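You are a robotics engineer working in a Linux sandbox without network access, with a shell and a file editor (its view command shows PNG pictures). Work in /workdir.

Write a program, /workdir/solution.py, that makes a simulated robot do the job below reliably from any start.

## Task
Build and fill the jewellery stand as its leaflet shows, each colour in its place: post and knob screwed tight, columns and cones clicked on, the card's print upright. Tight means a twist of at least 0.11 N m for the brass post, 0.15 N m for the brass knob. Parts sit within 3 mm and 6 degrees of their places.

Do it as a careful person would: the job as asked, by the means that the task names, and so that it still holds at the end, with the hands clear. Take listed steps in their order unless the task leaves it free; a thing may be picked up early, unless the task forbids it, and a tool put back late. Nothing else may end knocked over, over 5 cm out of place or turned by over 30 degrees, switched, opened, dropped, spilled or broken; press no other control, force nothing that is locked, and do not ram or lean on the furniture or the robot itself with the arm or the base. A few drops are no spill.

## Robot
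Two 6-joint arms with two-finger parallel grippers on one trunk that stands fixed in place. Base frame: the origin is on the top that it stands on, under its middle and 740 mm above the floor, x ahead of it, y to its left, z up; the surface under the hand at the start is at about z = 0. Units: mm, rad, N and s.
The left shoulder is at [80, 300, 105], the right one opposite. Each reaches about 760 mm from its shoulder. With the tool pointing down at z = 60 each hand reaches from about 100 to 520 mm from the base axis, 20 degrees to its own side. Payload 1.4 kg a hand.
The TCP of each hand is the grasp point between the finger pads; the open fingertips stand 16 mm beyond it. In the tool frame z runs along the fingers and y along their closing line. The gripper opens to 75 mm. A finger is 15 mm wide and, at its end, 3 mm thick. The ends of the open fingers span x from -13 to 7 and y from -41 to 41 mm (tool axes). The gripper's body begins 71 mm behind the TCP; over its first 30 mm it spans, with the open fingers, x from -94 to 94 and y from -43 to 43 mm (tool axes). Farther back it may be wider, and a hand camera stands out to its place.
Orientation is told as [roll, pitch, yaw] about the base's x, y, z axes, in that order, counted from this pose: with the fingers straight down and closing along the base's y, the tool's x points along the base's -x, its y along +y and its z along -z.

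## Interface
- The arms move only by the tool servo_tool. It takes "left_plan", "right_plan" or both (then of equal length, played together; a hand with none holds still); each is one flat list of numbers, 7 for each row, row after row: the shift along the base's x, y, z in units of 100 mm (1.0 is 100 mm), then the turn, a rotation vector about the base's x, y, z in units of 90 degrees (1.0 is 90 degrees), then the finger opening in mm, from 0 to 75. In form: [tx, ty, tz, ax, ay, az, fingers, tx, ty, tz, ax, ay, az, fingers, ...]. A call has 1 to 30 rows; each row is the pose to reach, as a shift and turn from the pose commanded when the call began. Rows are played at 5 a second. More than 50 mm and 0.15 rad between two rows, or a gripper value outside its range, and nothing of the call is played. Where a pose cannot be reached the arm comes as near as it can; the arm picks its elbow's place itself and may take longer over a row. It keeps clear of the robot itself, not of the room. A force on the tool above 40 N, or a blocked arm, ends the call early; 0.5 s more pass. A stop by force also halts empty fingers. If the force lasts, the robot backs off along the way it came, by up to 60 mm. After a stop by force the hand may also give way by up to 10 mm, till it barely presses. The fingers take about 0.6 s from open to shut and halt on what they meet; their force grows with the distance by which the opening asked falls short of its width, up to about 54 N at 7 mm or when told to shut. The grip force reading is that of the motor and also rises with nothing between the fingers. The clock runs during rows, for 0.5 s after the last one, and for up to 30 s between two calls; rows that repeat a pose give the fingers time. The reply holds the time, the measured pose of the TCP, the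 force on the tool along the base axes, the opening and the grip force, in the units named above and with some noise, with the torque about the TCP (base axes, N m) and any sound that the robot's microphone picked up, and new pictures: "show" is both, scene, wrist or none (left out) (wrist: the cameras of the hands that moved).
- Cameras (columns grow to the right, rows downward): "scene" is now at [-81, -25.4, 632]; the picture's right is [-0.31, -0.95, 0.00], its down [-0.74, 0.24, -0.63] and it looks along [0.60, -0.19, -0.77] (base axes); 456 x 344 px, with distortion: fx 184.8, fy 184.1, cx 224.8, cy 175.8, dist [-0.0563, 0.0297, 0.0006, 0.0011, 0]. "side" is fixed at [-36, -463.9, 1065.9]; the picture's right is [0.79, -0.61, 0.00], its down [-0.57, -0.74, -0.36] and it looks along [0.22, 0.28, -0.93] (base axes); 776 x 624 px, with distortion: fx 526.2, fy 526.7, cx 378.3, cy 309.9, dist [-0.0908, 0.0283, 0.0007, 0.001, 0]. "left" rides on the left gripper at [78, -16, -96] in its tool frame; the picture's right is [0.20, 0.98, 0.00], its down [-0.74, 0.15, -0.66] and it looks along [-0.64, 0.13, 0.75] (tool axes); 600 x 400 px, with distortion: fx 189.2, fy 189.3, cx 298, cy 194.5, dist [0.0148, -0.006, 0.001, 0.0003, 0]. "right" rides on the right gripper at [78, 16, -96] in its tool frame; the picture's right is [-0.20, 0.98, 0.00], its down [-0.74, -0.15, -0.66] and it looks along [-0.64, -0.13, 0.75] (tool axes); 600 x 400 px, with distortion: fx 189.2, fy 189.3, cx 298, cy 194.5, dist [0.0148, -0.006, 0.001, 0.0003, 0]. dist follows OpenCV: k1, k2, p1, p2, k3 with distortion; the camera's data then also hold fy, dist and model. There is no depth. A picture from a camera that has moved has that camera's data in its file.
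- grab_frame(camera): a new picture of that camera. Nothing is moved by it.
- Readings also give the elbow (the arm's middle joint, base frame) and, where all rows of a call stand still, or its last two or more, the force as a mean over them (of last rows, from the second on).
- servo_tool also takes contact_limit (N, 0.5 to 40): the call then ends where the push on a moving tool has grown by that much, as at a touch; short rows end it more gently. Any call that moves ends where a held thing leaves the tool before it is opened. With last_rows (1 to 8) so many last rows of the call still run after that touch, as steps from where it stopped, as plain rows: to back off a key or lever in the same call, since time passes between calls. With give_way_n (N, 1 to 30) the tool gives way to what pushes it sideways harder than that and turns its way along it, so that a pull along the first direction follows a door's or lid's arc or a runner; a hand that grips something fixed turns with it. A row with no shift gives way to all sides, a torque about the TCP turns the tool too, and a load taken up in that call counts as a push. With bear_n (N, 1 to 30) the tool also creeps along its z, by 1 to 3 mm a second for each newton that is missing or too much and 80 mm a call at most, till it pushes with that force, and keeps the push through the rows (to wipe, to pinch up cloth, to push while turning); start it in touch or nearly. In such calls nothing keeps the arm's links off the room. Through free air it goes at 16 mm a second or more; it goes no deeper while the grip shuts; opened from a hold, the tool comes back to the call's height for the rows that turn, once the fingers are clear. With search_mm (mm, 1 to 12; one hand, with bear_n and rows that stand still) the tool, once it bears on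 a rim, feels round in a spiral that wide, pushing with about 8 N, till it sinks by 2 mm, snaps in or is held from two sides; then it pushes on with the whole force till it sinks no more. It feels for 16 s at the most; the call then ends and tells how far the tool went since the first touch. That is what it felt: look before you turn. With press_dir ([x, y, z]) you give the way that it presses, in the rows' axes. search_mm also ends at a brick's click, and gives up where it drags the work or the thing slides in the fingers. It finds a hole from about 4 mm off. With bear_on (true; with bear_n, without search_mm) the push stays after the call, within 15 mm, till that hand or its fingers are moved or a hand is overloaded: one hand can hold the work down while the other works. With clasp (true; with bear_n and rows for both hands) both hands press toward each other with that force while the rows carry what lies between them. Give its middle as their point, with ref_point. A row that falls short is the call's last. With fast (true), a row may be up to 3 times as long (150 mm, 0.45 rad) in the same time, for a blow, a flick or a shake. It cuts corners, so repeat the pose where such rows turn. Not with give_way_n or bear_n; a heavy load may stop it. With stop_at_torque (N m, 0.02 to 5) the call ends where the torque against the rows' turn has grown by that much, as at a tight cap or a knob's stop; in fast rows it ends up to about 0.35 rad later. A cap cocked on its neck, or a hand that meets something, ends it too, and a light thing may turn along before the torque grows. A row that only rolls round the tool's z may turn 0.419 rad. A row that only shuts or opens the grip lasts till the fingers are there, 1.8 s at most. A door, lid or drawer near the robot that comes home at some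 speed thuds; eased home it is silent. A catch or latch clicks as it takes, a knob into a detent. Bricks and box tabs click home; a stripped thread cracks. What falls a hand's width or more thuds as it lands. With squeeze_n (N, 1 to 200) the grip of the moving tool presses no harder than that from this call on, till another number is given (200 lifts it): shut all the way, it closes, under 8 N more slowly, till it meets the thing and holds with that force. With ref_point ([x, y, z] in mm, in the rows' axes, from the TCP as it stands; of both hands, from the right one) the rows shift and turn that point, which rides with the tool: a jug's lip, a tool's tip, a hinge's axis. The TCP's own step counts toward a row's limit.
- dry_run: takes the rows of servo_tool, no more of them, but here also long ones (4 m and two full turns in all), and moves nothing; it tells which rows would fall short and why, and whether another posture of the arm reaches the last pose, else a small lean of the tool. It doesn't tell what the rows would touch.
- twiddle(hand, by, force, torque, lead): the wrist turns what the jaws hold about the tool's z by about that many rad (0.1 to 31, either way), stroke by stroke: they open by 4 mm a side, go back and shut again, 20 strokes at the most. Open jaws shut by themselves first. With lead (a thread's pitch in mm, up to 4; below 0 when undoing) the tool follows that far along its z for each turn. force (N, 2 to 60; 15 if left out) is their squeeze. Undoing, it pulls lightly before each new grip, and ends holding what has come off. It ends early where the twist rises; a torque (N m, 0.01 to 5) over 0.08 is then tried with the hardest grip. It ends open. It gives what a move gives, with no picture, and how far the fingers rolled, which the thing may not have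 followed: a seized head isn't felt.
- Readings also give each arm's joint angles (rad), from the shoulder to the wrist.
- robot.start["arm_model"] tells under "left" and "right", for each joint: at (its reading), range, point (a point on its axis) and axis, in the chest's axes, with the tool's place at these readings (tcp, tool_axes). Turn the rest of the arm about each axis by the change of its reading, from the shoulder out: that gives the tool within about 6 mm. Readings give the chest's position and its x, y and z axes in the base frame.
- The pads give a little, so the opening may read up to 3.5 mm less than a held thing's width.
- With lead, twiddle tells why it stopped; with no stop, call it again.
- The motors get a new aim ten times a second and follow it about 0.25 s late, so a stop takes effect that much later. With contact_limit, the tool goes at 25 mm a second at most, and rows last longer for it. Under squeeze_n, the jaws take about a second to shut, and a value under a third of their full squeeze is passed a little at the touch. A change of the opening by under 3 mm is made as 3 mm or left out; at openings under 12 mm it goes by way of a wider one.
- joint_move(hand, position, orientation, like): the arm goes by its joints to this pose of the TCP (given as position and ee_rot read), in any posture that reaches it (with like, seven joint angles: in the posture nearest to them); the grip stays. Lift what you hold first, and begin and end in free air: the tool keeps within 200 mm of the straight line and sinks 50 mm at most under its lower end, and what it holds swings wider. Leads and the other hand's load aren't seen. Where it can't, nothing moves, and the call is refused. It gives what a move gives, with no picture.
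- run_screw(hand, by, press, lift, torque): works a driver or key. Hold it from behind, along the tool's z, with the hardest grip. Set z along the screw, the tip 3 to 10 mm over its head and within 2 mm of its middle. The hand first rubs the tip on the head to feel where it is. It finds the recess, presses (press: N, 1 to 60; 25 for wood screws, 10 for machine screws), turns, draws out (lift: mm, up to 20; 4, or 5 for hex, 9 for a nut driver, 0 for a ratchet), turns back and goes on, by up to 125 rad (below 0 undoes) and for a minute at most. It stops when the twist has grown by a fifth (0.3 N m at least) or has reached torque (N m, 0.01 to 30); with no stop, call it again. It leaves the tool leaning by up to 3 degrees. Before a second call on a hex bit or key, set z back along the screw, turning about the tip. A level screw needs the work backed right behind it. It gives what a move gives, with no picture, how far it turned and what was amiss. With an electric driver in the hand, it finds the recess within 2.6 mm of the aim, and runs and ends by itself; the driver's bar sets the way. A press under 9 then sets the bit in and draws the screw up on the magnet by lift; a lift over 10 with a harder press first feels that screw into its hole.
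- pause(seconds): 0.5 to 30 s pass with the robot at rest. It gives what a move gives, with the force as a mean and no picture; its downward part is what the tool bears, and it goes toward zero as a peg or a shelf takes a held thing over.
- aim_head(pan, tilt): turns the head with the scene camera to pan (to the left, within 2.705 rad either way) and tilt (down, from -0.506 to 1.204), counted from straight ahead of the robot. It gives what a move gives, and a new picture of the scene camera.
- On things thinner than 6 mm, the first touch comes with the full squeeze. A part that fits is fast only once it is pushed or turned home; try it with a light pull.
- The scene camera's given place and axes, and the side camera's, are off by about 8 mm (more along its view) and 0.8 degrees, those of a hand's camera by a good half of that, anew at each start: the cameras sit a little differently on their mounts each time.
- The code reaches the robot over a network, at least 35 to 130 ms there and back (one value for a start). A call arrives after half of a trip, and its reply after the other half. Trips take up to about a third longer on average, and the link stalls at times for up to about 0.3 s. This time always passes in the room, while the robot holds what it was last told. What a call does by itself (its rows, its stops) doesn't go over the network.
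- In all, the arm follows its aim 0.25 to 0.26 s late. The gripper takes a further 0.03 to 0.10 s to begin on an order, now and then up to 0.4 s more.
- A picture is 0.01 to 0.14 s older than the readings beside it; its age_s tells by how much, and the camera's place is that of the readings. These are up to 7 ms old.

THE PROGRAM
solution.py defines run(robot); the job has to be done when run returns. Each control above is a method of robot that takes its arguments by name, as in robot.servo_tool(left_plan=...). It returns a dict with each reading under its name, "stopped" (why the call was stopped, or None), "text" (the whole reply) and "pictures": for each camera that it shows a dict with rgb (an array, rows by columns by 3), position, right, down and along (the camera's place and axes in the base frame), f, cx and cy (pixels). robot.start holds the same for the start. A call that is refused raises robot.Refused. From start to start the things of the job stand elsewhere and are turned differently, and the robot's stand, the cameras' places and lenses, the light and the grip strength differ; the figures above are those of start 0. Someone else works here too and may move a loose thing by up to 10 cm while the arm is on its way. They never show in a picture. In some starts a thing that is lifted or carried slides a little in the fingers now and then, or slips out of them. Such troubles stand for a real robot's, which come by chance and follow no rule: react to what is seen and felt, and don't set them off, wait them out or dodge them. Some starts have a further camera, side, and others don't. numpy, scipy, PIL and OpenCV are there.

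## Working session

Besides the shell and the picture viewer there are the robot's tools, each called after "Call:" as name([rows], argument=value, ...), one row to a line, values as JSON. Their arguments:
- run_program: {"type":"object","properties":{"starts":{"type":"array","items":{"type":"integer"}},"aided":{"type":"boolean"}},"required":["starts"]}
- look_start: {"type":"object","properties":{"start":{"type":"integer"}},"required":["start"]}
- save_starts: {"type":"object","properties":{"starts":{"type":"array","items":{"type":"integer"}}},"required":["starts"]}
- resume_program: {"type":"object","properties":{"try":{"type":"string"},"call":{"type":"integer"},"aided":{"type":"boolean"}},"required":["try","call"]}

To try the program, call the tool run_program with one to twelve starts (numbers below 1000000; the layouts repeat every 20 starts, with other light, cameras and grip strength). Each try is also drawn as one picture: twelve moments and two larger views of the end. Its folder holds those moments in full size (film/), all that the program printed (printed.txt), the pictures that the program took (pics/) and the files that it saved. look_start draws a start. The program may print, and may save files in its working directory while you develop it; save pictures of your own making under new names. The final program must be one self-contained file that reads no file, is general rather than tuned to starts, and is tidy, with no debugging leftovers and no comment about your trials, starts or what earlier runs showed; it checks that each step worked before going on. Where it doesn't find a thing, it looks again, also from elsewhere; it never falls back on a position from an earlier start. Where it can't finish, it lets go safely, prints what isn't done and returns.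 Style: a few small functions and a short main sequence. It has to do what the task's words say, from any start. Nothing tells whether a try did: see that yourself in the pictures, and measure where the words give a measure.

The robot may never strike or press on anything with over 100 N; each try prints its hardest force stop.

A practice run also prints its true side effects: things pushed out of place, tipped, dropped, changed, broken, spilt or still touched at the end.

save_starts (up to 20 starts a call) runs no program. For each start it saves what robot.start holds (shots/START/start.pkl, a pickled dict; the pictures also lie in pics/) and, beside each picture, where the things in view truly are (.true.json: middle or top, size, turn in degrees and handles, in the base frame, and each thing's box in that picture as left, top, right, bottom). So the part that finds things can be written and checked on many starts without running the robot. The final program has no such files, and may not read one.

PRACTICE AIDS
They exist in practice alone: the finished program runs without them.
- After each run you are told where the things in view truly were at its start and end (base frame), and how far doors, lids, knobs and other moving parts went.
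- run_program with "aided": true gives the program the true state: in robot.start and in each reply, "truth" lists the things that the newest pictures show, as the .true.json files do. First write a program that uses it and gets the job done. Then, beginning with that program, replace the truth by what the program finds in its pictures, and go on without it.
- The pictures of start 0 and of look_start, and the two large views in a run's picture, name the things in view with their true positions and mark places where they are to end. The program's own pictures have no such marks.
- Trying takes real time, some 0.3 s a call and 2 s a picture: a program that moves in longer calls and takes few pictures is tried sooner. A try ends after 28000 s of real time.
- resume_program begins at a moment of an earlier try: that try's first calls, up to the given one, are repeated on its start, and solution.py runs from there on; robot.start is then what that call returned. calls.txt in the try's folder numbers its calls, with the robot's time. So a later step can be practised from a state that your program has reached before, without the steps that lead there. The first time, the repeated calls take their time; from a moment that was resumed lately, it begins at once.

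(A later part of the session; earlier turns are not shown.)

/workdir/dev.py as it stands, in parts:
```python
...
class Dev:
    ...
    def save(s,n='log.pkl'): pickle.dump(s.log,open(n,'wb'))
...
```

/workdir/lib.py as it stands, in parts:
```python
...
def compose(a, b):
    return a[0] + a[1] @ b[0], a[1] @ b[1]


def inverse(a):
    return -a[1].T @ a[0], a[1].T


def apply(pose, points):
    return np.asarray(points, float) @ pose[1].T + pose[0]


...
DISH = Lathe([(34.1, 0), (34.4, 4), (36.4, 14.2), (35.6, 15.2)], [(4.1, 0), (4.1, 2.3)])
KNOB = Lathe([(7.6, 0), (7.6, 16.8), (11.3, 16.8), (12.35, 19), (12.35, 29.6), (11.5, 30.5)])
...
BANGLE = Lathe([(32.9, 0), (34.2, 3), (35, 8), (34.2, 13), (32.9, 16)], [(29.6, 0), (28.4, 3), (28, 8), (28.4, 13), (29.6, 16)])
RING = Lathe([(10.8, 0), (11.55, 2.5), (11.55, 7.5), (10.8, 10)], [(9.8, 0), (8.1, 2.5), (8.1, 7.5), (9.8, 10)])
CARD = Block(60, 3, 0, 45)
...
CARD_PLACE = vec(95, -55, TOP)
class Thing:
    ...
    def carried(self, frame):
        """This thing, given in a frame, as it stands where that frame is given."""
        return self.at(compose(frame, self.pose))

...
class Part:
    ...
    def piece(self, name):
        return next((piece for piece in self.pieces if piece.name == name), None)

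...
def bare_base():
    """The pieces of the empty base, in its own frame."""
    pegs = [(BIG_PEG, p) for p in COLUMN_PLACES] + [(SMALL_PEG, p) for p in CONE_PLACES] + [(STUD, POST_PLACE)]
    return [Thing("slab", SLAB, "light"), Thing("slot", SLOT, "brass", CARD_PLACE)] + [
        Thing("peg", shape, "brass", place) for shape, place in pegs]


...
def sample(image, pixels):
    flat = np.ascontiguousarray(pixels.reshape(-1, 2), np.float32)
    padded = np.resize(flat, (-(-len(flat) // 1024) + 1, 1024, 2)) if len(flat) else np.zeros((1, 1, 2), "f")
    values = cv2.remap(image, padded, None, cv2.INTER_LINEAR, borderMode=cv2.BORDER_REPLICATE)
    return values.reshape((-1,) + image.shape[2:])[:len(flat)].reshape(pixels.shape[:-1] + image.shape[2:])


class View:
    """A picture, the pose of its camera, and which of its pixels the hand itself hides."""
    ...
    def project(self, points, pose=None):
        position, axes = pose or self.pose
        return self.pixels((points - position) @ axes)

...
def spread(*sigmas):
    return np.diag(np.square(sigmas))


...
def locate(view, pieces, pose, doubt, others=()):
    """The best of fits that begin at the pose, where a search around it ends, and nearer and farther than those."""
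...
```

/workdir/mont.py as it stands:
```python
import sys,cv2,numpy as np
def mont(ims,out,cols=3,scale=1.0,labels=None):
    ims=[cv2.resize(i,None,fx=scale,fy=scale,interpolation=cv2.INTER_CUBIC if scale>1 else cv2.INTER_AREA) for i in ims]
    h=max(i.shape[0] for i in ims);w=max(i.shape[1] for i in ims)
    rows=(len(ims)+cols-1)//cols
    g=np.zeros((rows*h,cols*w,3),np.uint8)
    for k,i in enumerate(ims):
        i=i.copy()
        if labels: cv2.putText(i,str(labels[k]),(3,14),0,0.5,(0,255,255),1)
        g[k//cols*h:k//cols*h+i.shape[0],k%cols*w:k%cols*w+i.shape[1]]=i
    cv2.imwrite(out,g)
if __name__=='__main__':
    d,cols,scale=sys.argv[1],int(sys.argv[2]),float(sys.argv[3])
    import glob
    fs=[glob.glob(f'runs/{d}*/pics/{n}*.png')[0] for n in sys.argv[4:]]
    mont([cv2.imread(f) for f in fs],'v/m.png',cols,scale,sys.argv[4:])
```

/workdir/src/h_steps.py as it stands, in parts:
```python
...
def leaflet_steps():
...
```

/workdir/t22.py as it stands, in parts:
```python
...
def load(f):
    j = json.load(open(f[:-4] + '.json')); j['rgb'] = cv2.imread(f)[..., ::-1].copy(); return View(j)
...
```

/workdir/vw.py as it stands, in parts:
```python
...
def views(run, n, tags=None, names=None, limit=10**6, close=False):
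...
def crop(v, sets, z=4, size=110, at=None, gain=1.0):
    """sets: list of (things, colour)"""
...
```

View /workdir/v/m.png

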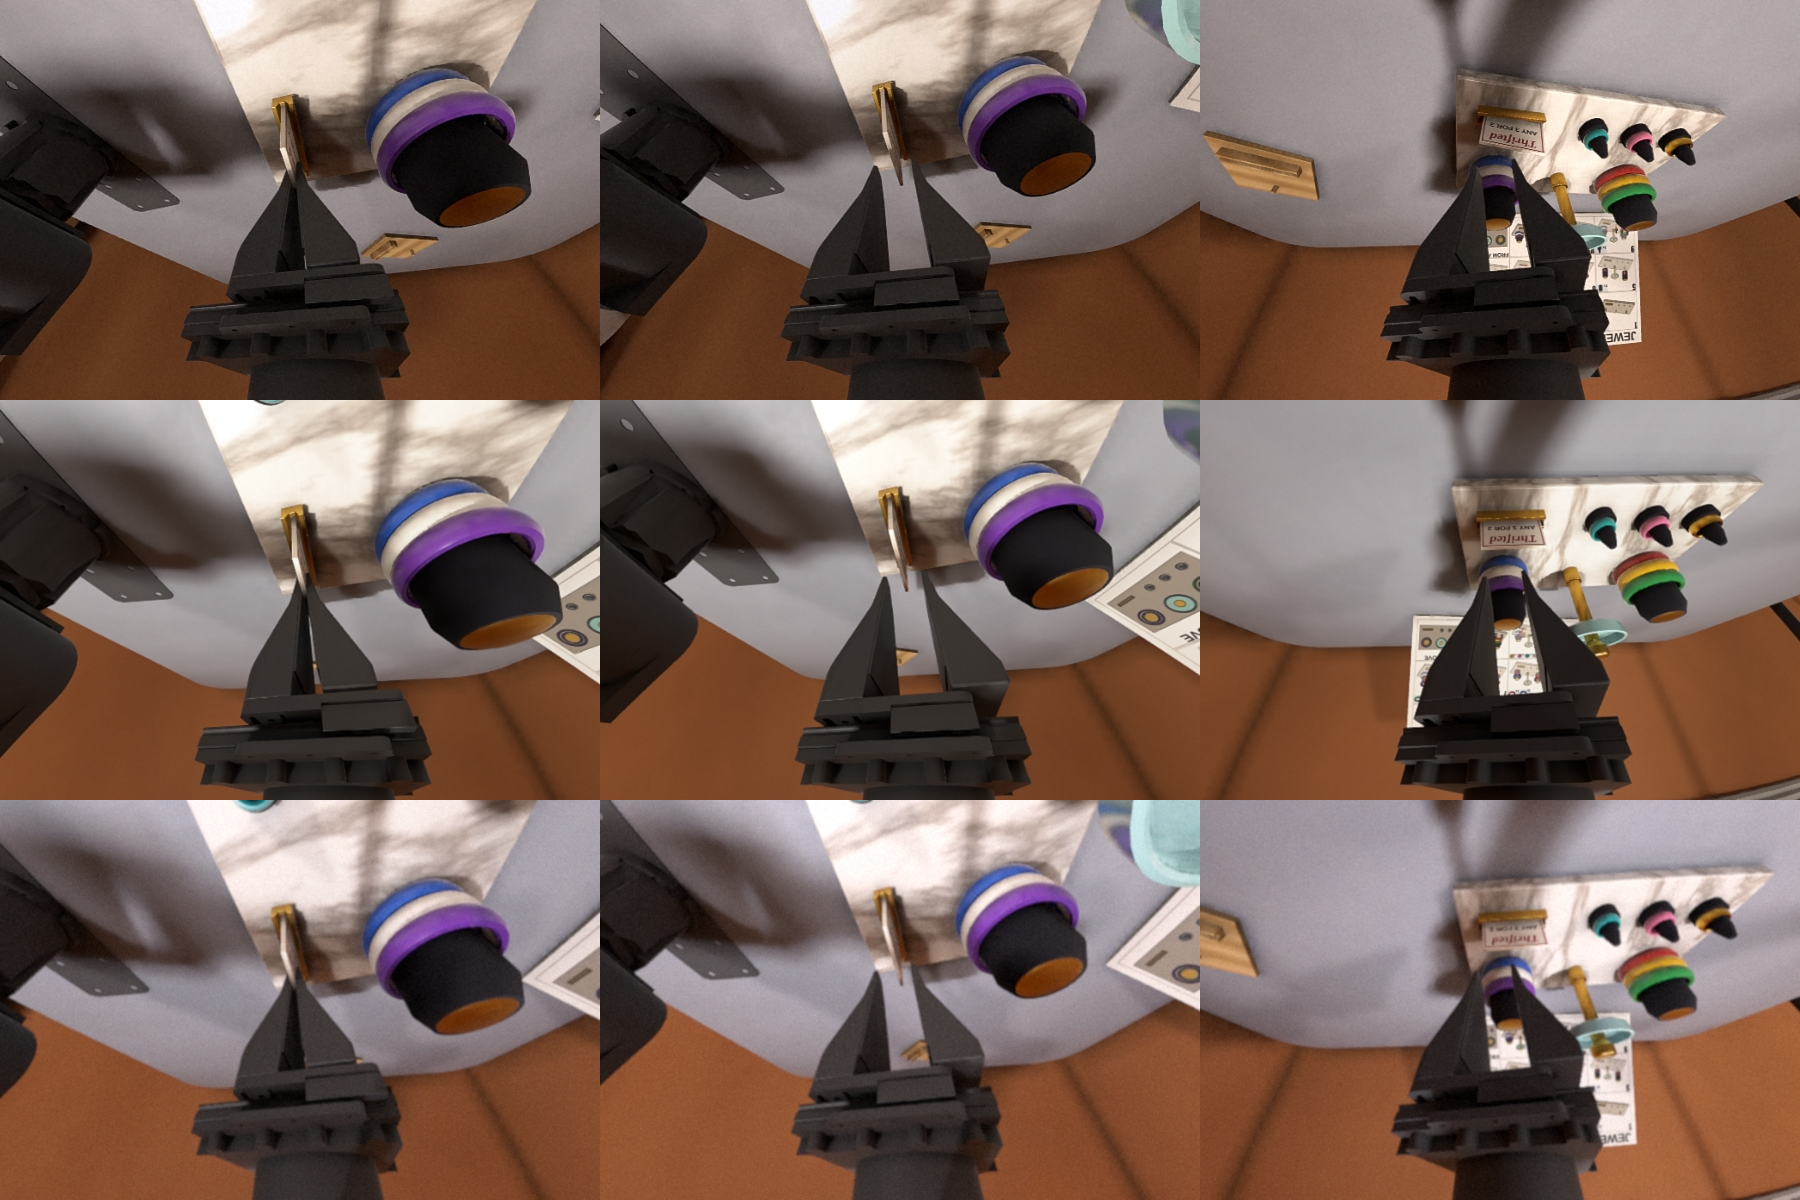

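```bash
cd /workdir && cat > cardz.py <<'E'
import glob,sys,json,numpy as np
from PIL import Image, ImageDraw
ims=[]
for d in sorted(sum((glob.glob(f'runs/{r}_start*') for r in sys.argv[1:]),[])):
    fs=sorted(glob.glob(f'{d}/pics/*right.png'),key=lambda s:int(s.split('/')[-1].split('_')[0]))
    if len(fs)<50: continue
    m=Image.open(fs[-1]).convert('RGB').crop((250,70,380,190)).rotate(180).resize((390,360),Image.BICUBIC)
    ImageDraw.Draw(m).text((3,3),d[5:],fill=(0,255,0)); ims.append(m)
W=Image.new('RGB',(390*5,360*(-(-len(ims)//5))))
for i,m in enumerate(ims): W.paste(m,(390*(i%5),360*(i//5)))
W.save('v/m.png')
E
python3 cardz.py 027; for f in runs/02[046]_start*/dbg.txt; do echo -n "$f "; sed -n '/^put card/,$p' $f | grep "peck\|engaged" | sed 's/t[0-9]* F.*//; s/depth.*//' | tr '\n' ' '; echo; done | cut -c6-220
```

```text
020_start22/dbg.txt   peck (0, 0) at [-0.1 -0.2 -2.1]    engaged [ 0.6 -0.2 -1.8] 
020_start24/dbg.txt   peck (0, 0) at [-0.4  0.2 -1.5]    engaged [ 0.6  0.2 -1.7] 
020_start25/dbg.txt   peck (0, 0) at [ 0.1 -0.3 -3.7]    engaged [ 0.2 -0.2 -3.6] 
020_start28/dbg.txt   peck (0, 0) at [1.5 0.3 6. ]    peck (0, 0) at [-0.5 -0.1 -0.6]    engaged [-1.   0.4 -0.7] 
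020_start30/dbg.txt 
020_start31/dbg.txt   peck (0, 0) at [ 0.7 -0.3 -2.2]    engaged [ 0.6  0.  -2. ] 
020_start33/dbg.txt   peck (0, 0) at [-0.7 -0.3 -2.3]    engaged [ 0.2  0.1 -2.1] 
020_start34/dbg.txt   peck (0, 0) at [ 0.5 -0.3 -2. ]    engaged [-0.1  0.9 -2.7] 
020_start35/dbg.txt   peck (0, 0) at [1.3 0.5 5. ]    engaged [-0.2  0.4 -1.9] 
020_start36/dbg.txt   peck (0, 0) at [ 0.4 -0.3 -1.9]    engaged [ 0.7 -0.3 -1.5] 
024_start13/dbg.txt   peck (0, 0) at [-0.2 -0.3 -3.9]    engaged [ 0.5 -0.  -3.6] 
024_start20/dbg.txt   peck (0, 0) at [-0.6  0.3 -2.7]    engaged [-0.9  0.2 -2.5] 
024_start21/dbg.txt   peck (0, 0) at [ 0.3  0.5 -2.2]    engaged [-0.   0.5 -2.1] 
024_start22/dbg.txt   peck (0, 0) at [ 1.  -0.1 -3.6]    engaged [ 0.6  0.1 -3.1] 
024_start23/dbg.txt   peck (0, 0) at [ 0.1 -0.7 -2.4]    engaged [ 0.2  0.3 -2.5] 
024_start26/dbg.txt   peck (0, 0) at [-0.1 -0.4 -3. ]    engaged [ 0.4  0.3 -3.2] 
024_start27/dbg.txt   peck (0, 0) at [-1.6 -2.7 10. ]    peck (0, 0) at [ 0.3  0.4 -2.5]    engaged [-0.6  0.5 -2. ] 
024_start29/dbg.txt   peck (0, 0) at [ 0.2  0.5 -3. ]    engaged [ 0.4  0.3 -3. ] 
024_start30/dbg.txt   peck (0, 0) at [-0.4 -0.1 -3. ]    engaged [ 0.2  0.6 -2.9] 
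024_start32/dbg.txt   peck (0, 0) at [-0.7 -2.4 10.2]    peck (0, 0) at [-0.1  0.3 -2.2]    engaged [-1.5  0.8 -2.5] 
026_start102/dbg.txt   peck (0, 0) at [-1.5  0.2  4.6]    peck (0, 0) at [-0.4 -0.   4.5]    peck (-1.5, 0) at [-1.3 -0.5  4.3]    peck (1.5, 0) at [2.5 0.2 5. ]    peck (0, 1.5) at [1.8 2.9 9.3]    peck (0, -1.5) a
026_start104/dbg.txt   peck (0, 0) at [-1.7  0.4  6.6]    peck (0, 0) at [-0.6 -0.1 -1.8]    engaged [ 1.1  0.5 -1.1] 
026_start105/dbg.txt 
026_start108/dbg.txt   peck (0, 0) at [ 0.3 -0.  -0.8]    engaged [ 0.6  0.2 -0.3] 
026_start110/dbg.txt   peck (0, 0) at [ 1.5 -0.1  4.3]    engaged [ 0.1  0.2 -2.6] 
026_start111/dbg.txt   peck (0, 0) at [ 0.5 -0.  -1.8]    engaged [ 1.3  0.5 -1.7] 
026_start114/dbg.txt   peck (0, 0) at [-0.7  0.6  4.6]    peck (0, 0) at [ 0.8 -0.3 -3.3]    engaged [ 0.2  0.3 -3.7] 
026_start115/dbg.txt   peck (0, 0) at [1.5 0.7 4.8]    peck (0, 0) at [ 0.1  0.5 -2.1]    engaged [ 1.5  0.4 -1.9] 
026_start116/dbg.txt   peck (0, 0) at [ 0.3  0.3 -2. ]    engaged [-0.2  0.7 -2. ] 
026_start117/dbg.txt 
026_start118/dbg.txt   peck (0, 0) at [-0.8  0.4  5.2]    engaged [ 2.1  0.1 -2.4] 
026_start119/dbg.txt   peck (0, 0) at [-0.2  2.2  9. ]    peck (0, 0) at [-0.6  0.7 -3.4]    engaged [ 1.2 -0.2 -2.4] 
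```

View /workdir/v/m.png

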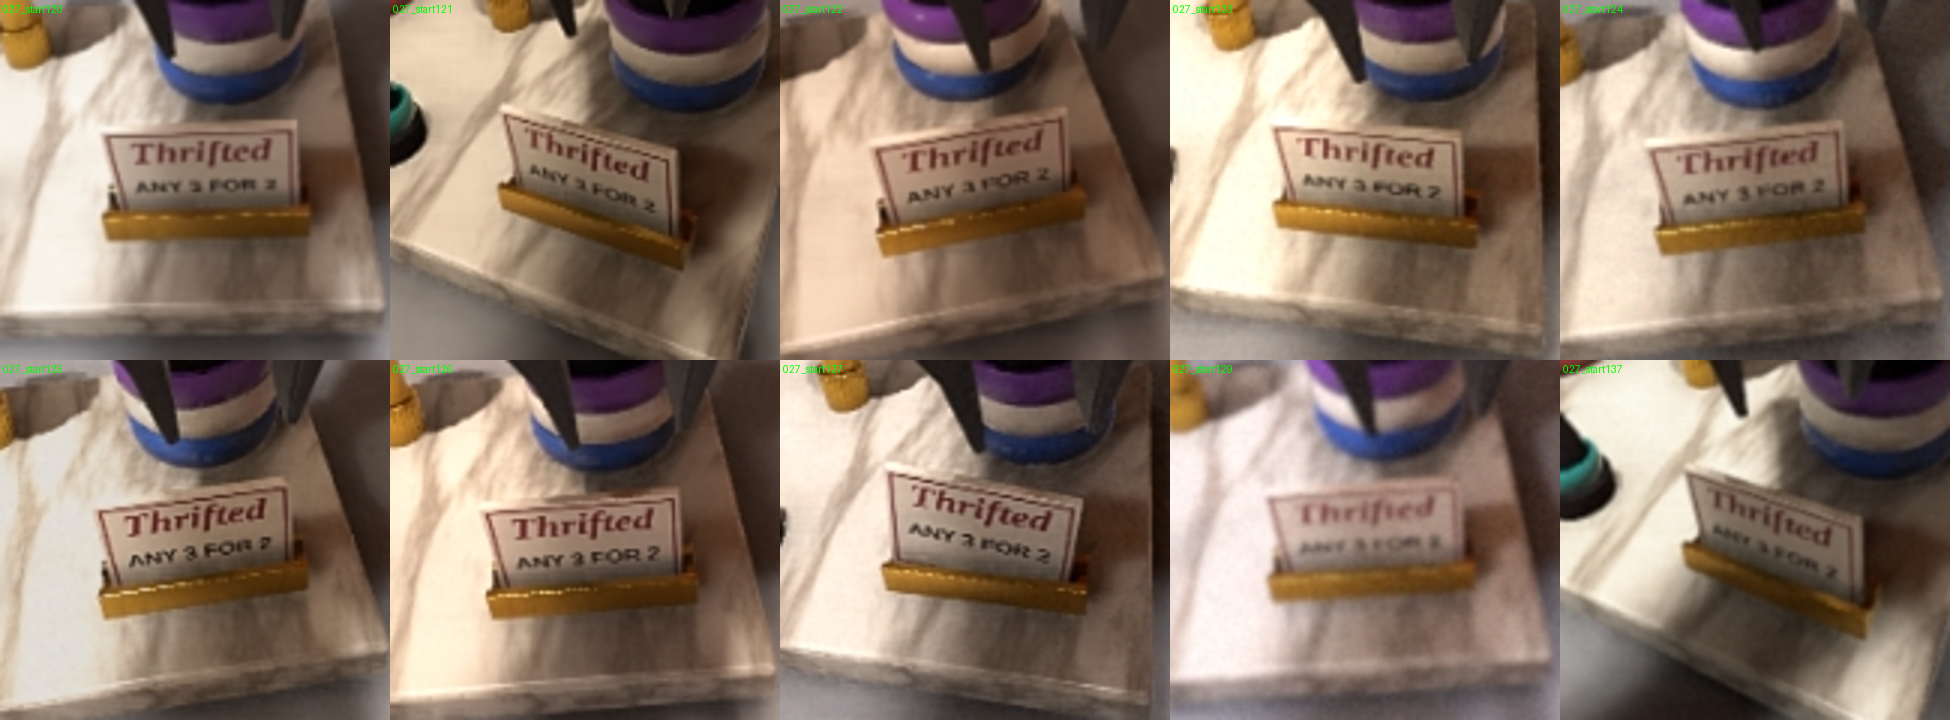

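```bash
cd /workdir && cat runs/027_start127/pics/997_right.json | head -c 700; echo; sed -n 1,30p vw.py
```

```text
{"position": [283.7, -240.4, 162.4], "right": [0.9672, -0.2537, 0.0081], "down": [-0.1682, -0.6168, 0.7689], "along": [-0.1901, -0.7451, -0.6392], "f": 189.2, "cx": 298.0, "cy": 194.5, "fy": 189.3, "dist": [0.0148, -0.006, 0.001, 0.0003, 0], "model": "radial", "age_s": 0.023}
import lib, pickle, glob, sys
from lib import *
from mont import mont
def unflat(x):
    if isinstance(x, tuple) and len(x) == 5 and isinstance(x[0], str):
        return Thing(x[1], getattr(lib, x[2][0]) if x[2] else OTHER[x[1]], x[3], *x[4])
    return [unflat(y) for y in x] if isinstance(x, list) else x
OTHER = {t.name: t.shape for t in surroundings()}; OTHER['unseen parts'] = Block(1, 1, 0, 1)
def views(run, n, tags=None, names=None, limit=10**6, close=False):
    out, f = [], open(f'runs/{run}_start{n}/views.pkl', 'rb')
    while True:
        try: tag, t, pic, pose, free, k = pickle.load(f)
        except EOFError: return out
        if len(out) >= limit: return out
        if tags and tag not in tags: continue
        if names and not ('pieces' in k and any(x in k['pieces'][0][1] for x in ([names] if isinstance(names, str) else names))): continue
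        if close and np.ndim(k.get('doubt', 0)) == 0 and k.get('doubt', 0) >= 10: continue
        pic['rgb'] = cv2.imdecode(pic['rgb'], 1); v = View(pic, pose); v.free = cv2.imdecode(free, 0).astype(np.float32)
        v.tag, v.t, v.k = tag, t, {a: unflat(b) for a, b in k.items()}
        v.name = v.k['pieces'][0].name if 'pieces' in v.k else ''
        out.append(v)
def crop(v, sets, z=4, size=110, at=None, gain=1.0):
    """sets: list of (things, colour)"""
    t = sets[0][0][0] if sets else None
    c = v.project(apply(t.pose, UP * t.shape.height / 2)) if at is None else at
    x0, y0 = int(np.clip(c[0] - size / 2, 0, 600 - size)), int(np.clip(c[1] - size / 2, 0, 400 - size))
    im = cv2.resize(np.uint8(np.clip(v.picture['rgb'][y0:y0 + size, x0:x0 + size, ::-1] * gain, 0, 255)), None, fx=z, fy=z, interpolation=cv2.INTER_CUBIC)
    for things, col in sets:
        for t in things:
            for a in v.project(t.outline(v.pose[0], 2.5)[0]):
```

```bash
cd /workdir && cat > cardv.py <<'E'
import os,json,glob,pickle
os.environ['OMP_NUM_THREADS']='1'
from vw import *
out=[]
steps=leaflet_steps()
built=bare_base()+[s.piece for s in steps[:-1]]
firm=[p for p in built if p.shape not in (DISH,KNOB,BANGLE,RING,CARD)]
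for d in sorted(glob.glob('runs/02[467]_start*')):
    fs=sorted(glob.glob(f'{d}/pics/*right.png'),key=lambda s:int(s.split('/')[-1].split('_')[0]))
    if len(fs)<50: continue
    run,n=d[5:].split('_start')
    last=views(run,n,['placed'],'teal ring')[-1]
    base=compose(last.k['pose'],inverse(steps[-2].piece.pose))
    pic=json.load(open(fs[-1][:-3]+'json')); pic['rgb']=cv2.imread(fs[-1])[...,::-1].copy()
    v=View(pic)
    given=View(last.picture).pose
    v.pose=compose(v.pose,compose(inverse(given),last.pose))
    v.free=last.free
    cover=[p.carried(base) for p in built if p not in firm]+[steps[-1].piece.carried(base)]
    f=locate(v,firm,base,spread(12,12,12,.04,.04,.04),cover)
    f=locate(v,firm,f.pose,spread(4,4,4,.02,.02,.02),[p.carried(f.pose) for p in built if p not in firm]+[steps[-1].piece.carried(f.pose)])
    print(d,round(f.share,2),f.matched.sum(),flush=True)
    out.append((d[5:],pic,v.pose,f.pose))
pickle.dump(out,open('cardviews.pkl','wb'))
E
python3 cardv.py
```

```text
runs/024_start13 0.76 686
runs/024_start20 0.82 714
runs/024_start21 0.85 657
runs/024_start22 0.8 713
runs/024_start23 0.76 680
runs/024_start26 0.75 704
runs/024_start27 0.86 703
runs/024_start29 0.81 723
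runs/024_start30 0.74 675
runs/024_start32 0.81 697
runs/026_start102 0.82 729
runs/026_start104 0.82 728
runs/026_start108 0.81 727
runs/026_start110 0.74 680
runs/026_start111 0.78 575
runs/026_start114 0.8 706
runs/026_start115 0.76 702
runs/026_start116 0.77 689
runs/026_start118 0.82 750
runs/026_start119 0.79 551
runs/027_start120 0.81 715
runs/027_start121 0.82 610
runs/027_start122 0.82 731
runs/027_start123 0.78 624
runs/027_start124 0.83 750
runs/027_start125 0.81 723
runs/027_start126 0.8 728
runs/027_start127 0.82 654
runs/027_start129 0.77 681
runs/027_start137 0.75 529
```

```bash
cd /workdir && cat > cardt.py <<'E'
import pickle
from lib import *
np.set_printoptions(precision=2)
tiles=[]
for name,pic,pose,base in pickle.load(open('cardviews.pkl','rb')):
    view=View(pic,pose)
    slants=np.arange(-0.2,0.201,0.01)
    s,z,x=np.meshgrid(slants,np.arange(14,48,0.5),np.arange(-24,25.),indexing='ij')
    pts=CARD_PLACE+np.stack([x,0*x-1.5,z+s*x],-1)
    g=np.log(sample(view.rgb[...,1]+10,view.project(apply(base,pts))))
    sc=np.diff(g.mean(2)).std(1)
    print(name,'%.2f'%slants[sc.argmax()],'%.3f %.2f'%(sc.max(),sc.max()/np.median(sc)))
    z,x=np.meshgrid(np.arange(56,-2,-0.4),np.arange(-38,38,0.4),indexing='ij')
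    t=np.uint8(sample(view.rgb,view.project(apply(base,CARD_PLACE+np.stack([x,0*x-1.5,z],-1)))))[...,::-1].copy()
    cv2.putText(t,name[-3:]+' %.2f'%slants[sc.argmax()],(2,12),0,0.45,(0,255,0)); tiles.append(t)
cv2.imwrite('v/m.png',np.vstack([np.hstack(tiles[i:i+6]) for i in range(0,30,6)]))
E
python3 cardt.py | paste - - -
```

```text
024_start13 -0.01 0.026 1.36	024_start20 0.00 0.057 1.84	024_start21 0.00 0.055 2.09
024_start22 -0.01 0.031 1.67	024_start23 0.00 0.027 1.53	024_start26 0.01 0.026 1.48
024_start27 0.00 0.044 1.81	024_start29 -0.01 0.042 1.59	024_start30 0.01 0.084 2.77
024_start32 -0.01 0.022 1.37	026_start102 -0.01 0.055 1.89	026_start104 0.00 0.044 1.83
026_start108 -0.02 0.032 1.70	026_start110 -0.01 0.041 1.55	026_start111 0.00 0.036 1.70
026_start114 -0.01 0.041 1.86	026_start115 -0.01 0.041 1.73	026_start116 0.00 0.040 1.79
026_start118 0.00 0.053 2.02	026_start119 0.02 0.020 1.26	027_start120 0.00 0.041 1.87
027_start121 0.00 0.044 1.95	027_start122 0.00 0.043 1.93	027_start123 -0.01 0.042 1.80
027_start124 0.00 0.038 1.79	027_start125 0.00 0.057 1.92	027_start126 -0.01 0.051 1.83
027_start127 -0.15 0.055 2.69	027_start129 0.00 0.021 1.37	027_start137 0.00 0.029 1.52
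```

View /workdir/v/m.png

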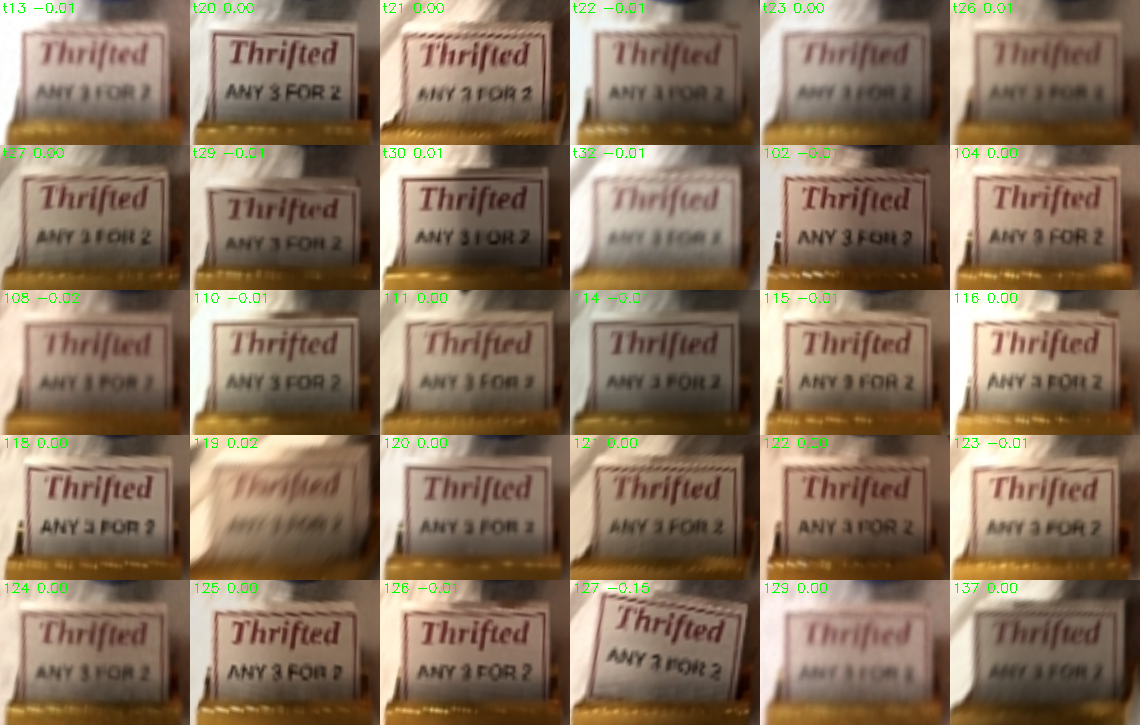

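```bash
cd /workdir && cat > cardu.py <<'E'
import pickle
from lib import *
np.set_printoptions(precision=2,linewidth=250)
for name,pic,pose,base in pickle.load(open('cardviews.pkl','rb')):
    view=View(pic,pose)
    z,x=np.meshgrid(np.arange(14,42,2.),np.arange(-22,23.),indexing='ij')
    c=np.log(sample(view.rgb,view.project(apply(base,CARD_PLACE+np.stack([x,0*x-1.5,z],-1))))+10).mean(1)
    r=c@[1,-1.4,0.4]
    print(name,np.round((r-r.min())*100).astype(int),'%.3f'%(r[7:].mean()-r[:7].mean()), 14+2*r.argmax())
E
python3 cardu.py; ls x*.py; tail -30 x7.py | head -5
```

```text
024_start13 [ 0  0  1  1  1  1  1  2  5 12 15 15  9  5] 0.084 34
024_start20 [ 0  1  2  2  2  1  1  2  7 16 20 21 13  8] 0.112 36
024_start21 [ 0  0  2  2  0  0  0  3 11 21 24 18 11  6] 0.124 34
024_start22 [ 0  0  1  1  1  1  1  2  6 13 15 14  9  6] 0.086 34
024_start23 [ 1  1  1  1  0  0  1  2  5 10 14 13  9  5] 0.076 34
024_start26 [ 0  1  1  2  1  1  1  3  6 11 14 13  9  6] 0.076 34
024_start27 [ 0  1  2  1  1  1  1  2  6 14 19 18 12  7] 0.102 34
024_start29 [ 0  1  2  1  1  2  6 15 18 16 10  6  9  3] 0.094 30
024_start30 [ 0  0  1  1  0  0  1  2  7 17 20 19 11  5] 0.109 34
024_start32 [ 0  0  0  1  0  1  1  2  6 11 14 12  8  6] 0.080 34
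026_start102 [ 0  0  3  3  1  1  1  3  8 18 21 20 12  6] 0.112 34
026_start104 [ 0  0  1  2  2  1  1  2  5 14 17 18 11  6] 0.095 36
026_start108 [ 0  0  1  1  1  0  1  2  6 12 15 13  8  4] 0.079 34
026_start110 [ 0  0  1  1  1  1  1  2  6 12 16 16  9  6] 0.088 36
026_start111 [ 0  0  1  1  1  1  1  2  5 13 16 15 10  6] 0.091 34
026_start114 [ 0  0  1  1  1  1  1  2  6 14 17 16 10  5] 0.095 34
026_start115 [ 0  0  1  1  0  0  0  1  5 14 17 16 10  5] 0.092 34
026_start116 [ 0  0  1  1  1  0  1  2  5 13 17 17 11  6] 0.094 36
026_start118 [ 0  0  1  1  1  0  1  2  6 16 20 19 12  6] 0.107 34
026_start119 [ 0  0  0  1  1  1  1  1  3  7 11 12 10  7] 0.071 36
027_start120 [ 0  0  1  1  1  0  0  1  6 13 16 16 10  5] 0.090 36
027_start121 [ 0  0  1  1  1  0  0  2  6 15 19 18 11  6] 0.104 34
027_start122 [ 0  0  2  2  2  1  1  2  6 15 18 18 11  6] 0.097 34
027_start123 [ 0  0  1  1  0  0  1  2  6 14 17 15 10  5] 0.091 34
027_start124 [ 0  0  1  2  1  1  2  3  7 15 17 15  9  6] 0.092 34
027_start125 [ 0  0  1  2  1  0  0  1  6 17 21 21 12  6] 0.113 36
027_start126 [ 0  0  2  2  2  1  1  2  7 18 20 21 13  6] 0.110 36
027_start127 [ 0  0  0  1  1  1  1  0  1  6 12 16 16 13] 0.085 38
027_start129 [ 0  1  1  1  1  0  0  2  5 11 13 12  8  5] 0.076 34
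027_start137 [ 0  0  1  1  1  1  1  2  5 12 15 15  9  6] 0.084 34
x1.py
x10.py
x11.py
x12.py
x2.py
x2b.py
x3.py
x4.py
x4b.py
x5.py
x6.py
x7.py
x8.py
x9.py
    cell, steps = Cell(robot), leaflet_steps()
    try:
        persist(cell, Cell.survey, attempts=3)
        while steps:
            persist(cell, assemble, steps[0])
```

```bash
cd /workdir && tail -4 runs/024_start29/calls.txt | cut -c1-150; sed -n '/^put card/,$p' runs/024_start29/dbg.txt | cut -c1-160; cat > solution.py <<'E'
def run(robot):
    r = robot.aim_head(pan=-0.7, tilt=0.95)
    for t in r["truth"]:
        if "card" in t["name"] or "base" in t["name"] or "ring" in t["name"]:
            print(t)
E
```

```text
1383 1724.4 s servo_tool
1384 1725.5 s servo_tool
1385 1725.6 s dry_run
1386 1728.6 s servo_tool
put card t1705
  reach 0 lack 0 [ 270.1 -335.    61.8] yaw -1.42 lean 0.18 top 84
  gauge slab True 237 291 [-1.3 -1.5 -1.5 -8.4  4.7  0.2]
  held [45] [46] [ 0.9 -0.4 -0.2  0.1 -0.8 -3.2]  [45] [  2.   -0.2  -1.5   0.  -26.   -3.6] w 2.1
  gauge slab True 235 278 [-1.3 -0.9 -1.3 -8.5  4.7 -2.2]
  held [47] [49] [ 1.1 -0.4 -0.2 -0.7 -6.1 -0.6]  [48] [  2.3  -0.2  -1.7   0.5 -34.4  -1.2] w 2.1
  settled 0 [ 0.2 -0.3 -0.5] [ 2.  -6.2 -0.7  0.   3.2  3.3]
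    sink 8.0 9.2 [-0.1, 1.2, 1.7]
    sink 5.0 4.7 [0.0, -1.3, 2.0]
    sink 2.0 2.6 [0.1, -0.4, 2.2]
    sink -1.0 -0.4 [0.4, -1.0, 1.6]
    sink -4.0 -2.8 [0.0, -2.4, 4.9]
    sink -7.0 -3.0 [0.2, -0.9, 6.8]
  peck (0, 0) at [ 0.2  0.5 -3. ] depth 13.0 t1716 F[0.2, -0.9, 6.8] M[0.13, 0.06, 0.03] w2.1 f58 
  gauge slab True 222 276 [-0.8 -0.6 -1.2 -7.7  2.9 -1.6]
  held [19] [19] [ 0.9 -0.4 -0.2 -0.8  0.6 -6.1]  [20] [ 2.4 -0.1 -0.4 -0.4 -2.2 -1.7] w 2.1
  engaged [ 0.4  0.3 -3. ]
  gauge slab True 235 277 [-0.4 -1.4 -1.3 -8.1  3.8 -1.7]
  reach 0 lack 0 [ 255.  -356.6  117.5] yaw 0.34 lean 0.30 top 116
  gauge slab True 707 850 [-1.5 -2.9 -1.5 -8.1  7.2 -0.4]
  rails 1.6699138 0.004137079
  reach 0 lack 0 [ 200.5 -518.8  215. ] yaw -1.00 lean 0.50 top 212
END [] t1729 cpu 92
```

Call:
resume_program(try="024_start29", call=1386, aided=true)

```text
start 29: the program ran to its end; ended at 1730 s after 1 calls; force stops 0; side effects: none; picture: runs/028_start29/film.png
truly, at the start (base frame, mm): marble base middle [299.0, -235.0, 19.0], turned -82.0 degrees; red bangle middle [445.0, -1.0, 8.0], turned -171.0 degrees; yellow bangle middle [230.0, 4.0, 8.0], turned -174.0 degrees; green bangle middle [351.0, 97.0, 8.0], turned 177.0 degrees; blue bangle middle [254.0, 124.0, 8.0], turned -174.0 degrees; white bangle middle [543.0, 86.0, 8.0], turned -167.0 degrees; purple bangle middle [346.0, -11.0, 8.0], turned 173.0 degrees; gold ring middle [425.0, 196.0, 5.0], turned 176.0 degrees; pink ring middle [331.0, 224.0, 5.0], turned 160.0 degrees; teal ring middle [129.0, 104.0, 5.0], turned 160.0 degrees; trinket dish middle [247.0, -544.0, 8.0], turned 159.0 degrees; price card middle [289.0, -665.0, 31.0], turned -121.0 degrees; bangle column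 middle [440.0, -453.0, 41.0], turned -103.0 degrees; bangle column middle [498.0, -527.0, 41.0], turned -94.0 degrees; ring cone middle [124.0, -391.0, 22.0], turned -101.0 degrees; ring cone middle [256.0, -450.0, 22.0], turned -76.0 degrees
truly, at the end (base frame, mm): marble base middle [299.0, -235.0, 19.0], turned -82.0 degrees; red bangle middle [320.0, -131.0, 26.0], turned 129.0 degrees; yellow bangle middle [318.0, -131.0, 42.0], turned -175.0 degrees; green bangle middle [319.0, -132.0, 58.0], turned 117.0 degrees; blue bangle middle [348.0, -328.0, 26.0], turned 51.0 degrees; white bangle middle [349.0, -329.0, 42.0], turned 43.0 degrees; purple bangle middle [349.0, -329.0, 58.0], turned 83.0 degrees; gold ring middle [233.0, -135.0, 35.0], turned 100.0 degrees; pink ring middle [243.0, -188.0, 35.0], turned 100.0 degrees; teal ring middle [252.0, -243.0, 35.0], turned 175.0 degrees; trinket dish middle [339.0, -229.0, 116.0], turned -126.0 degrees; price card middle [257.0, -337.0, 41.0], turned -82.0 degrees; bangle column middle [319.0, -131.0, 59.0], turned 2.0 degrees; bangle column middle [348.0, -329.0, 59.0], turned 11.0 degrees; ring cone middle [234.0, -134.0, 40.0], turned 2.0 degrees; ring cone middle [250.0, -242.0, 40.0], turned 57.0 degrees
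{'name': 'marble base', 'centre': [299.0, -235.0, 19.0], 'size': [300.0, 170.0, 38.0], 'yaw': -82.0, 'tilt': 0, 'foot_top_z': [0.0, 38.0]}
{'name': 'gold ring', 'centre': [233.0, -135.0, 35.0], 'size': [24.0, 23.0, 10.0], 'yaw': 100.0, 'tilt': 0, 'foot_top_z': [30.0, 40.0]}
{'name': 'pink ring', 'centre': [243.0, -188.0, 35.0], 'size': [24.0, 23.0, 10.0], 'yaw': 100.0, 'tilt': 0, 'foot_top_z': [30.0, 40.0]}
{'name': 'teal ring', 'centre': [252.0, -243.0, 35.0], 'size': [24.0, 23.0, 10.0], 'yaw': 175.0, 'tilt': 0, 'foot_top_z': [30.0, 40.0]}
{'name': 'price card', 'centre': [257.0, -337.0, 41.0], 'size': [60.0, 3.0, 45.0], 'yaw': -82.0, 'tilt': 6, 'foot_top_z': [18.0, 63.0]}
{'name': 'ring cone', 'centre': [234.0, -134.0, 40.0], 'size': [28.0, 27.0, 44.0], 'yaw': 2.0, 'tilt': 0, 'foot_top_z': [18.0, 62.0]}
{'name': 'ring cone', 'centre': [250.0, -242.0, 40.0], 'size': [28.0, 27.0, 44.0], 'yaw': 57.0, 'tilt': 0, 'foot_top_z': [18.0, 62.0]}
```

```bash
cd /workdir && python3 - <<'E'
from PIL import Image, ImageDraw
import glob
W=Image.new('RGB',(1600,1000))
for j,r in enumerate(('024_start29','027_start129')):
    fs=sorted(glob.glob(f'runs/{r}/pics/*right.png'),key=lambda s:int(s.split('/')[-1].split('_')[0]))
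    for i,f in enumerate(fs[-5:-1]):
        m=Image.open(f).convert('RGB').crop((250,70,330,170)).resize((400,500),Image.BICUBIC)
        ImageDraw.Draw(m).text((3,3),f[5:],fill=(0,255,0)); W.paste(m,(400*i,500*j))
W.save('v/m.png')
E
sed -n '1368,1386p' runs/024_start29/calls.txt
```

```text
1368 1705.4 s servo_tool
1369 1705.5 s dry_run
1370 1708.1 s servo_tool
1371 1709.4 s servo_tool
1372 1710.7 s servo_tool
1373 1711.9 s servo_tool
1374 1712.9 s servo_tool
1375 1713.9 s servo_tool
1376 1714.8 s servo_tool
1377 1715.9 s servo_tool
1378 1716.0 s grab_frame
1379 1717.1 s servo_tool
1380 1718.7 s servo_tool
1381 1720.2 s servo_tool
1382 1720.6 s dry_run
1383 1724.4 s servo_tool
1384 1725.5 s servo_tool
1385 1725.6 s dry_run
1386 1728.6 s servo_tool
```

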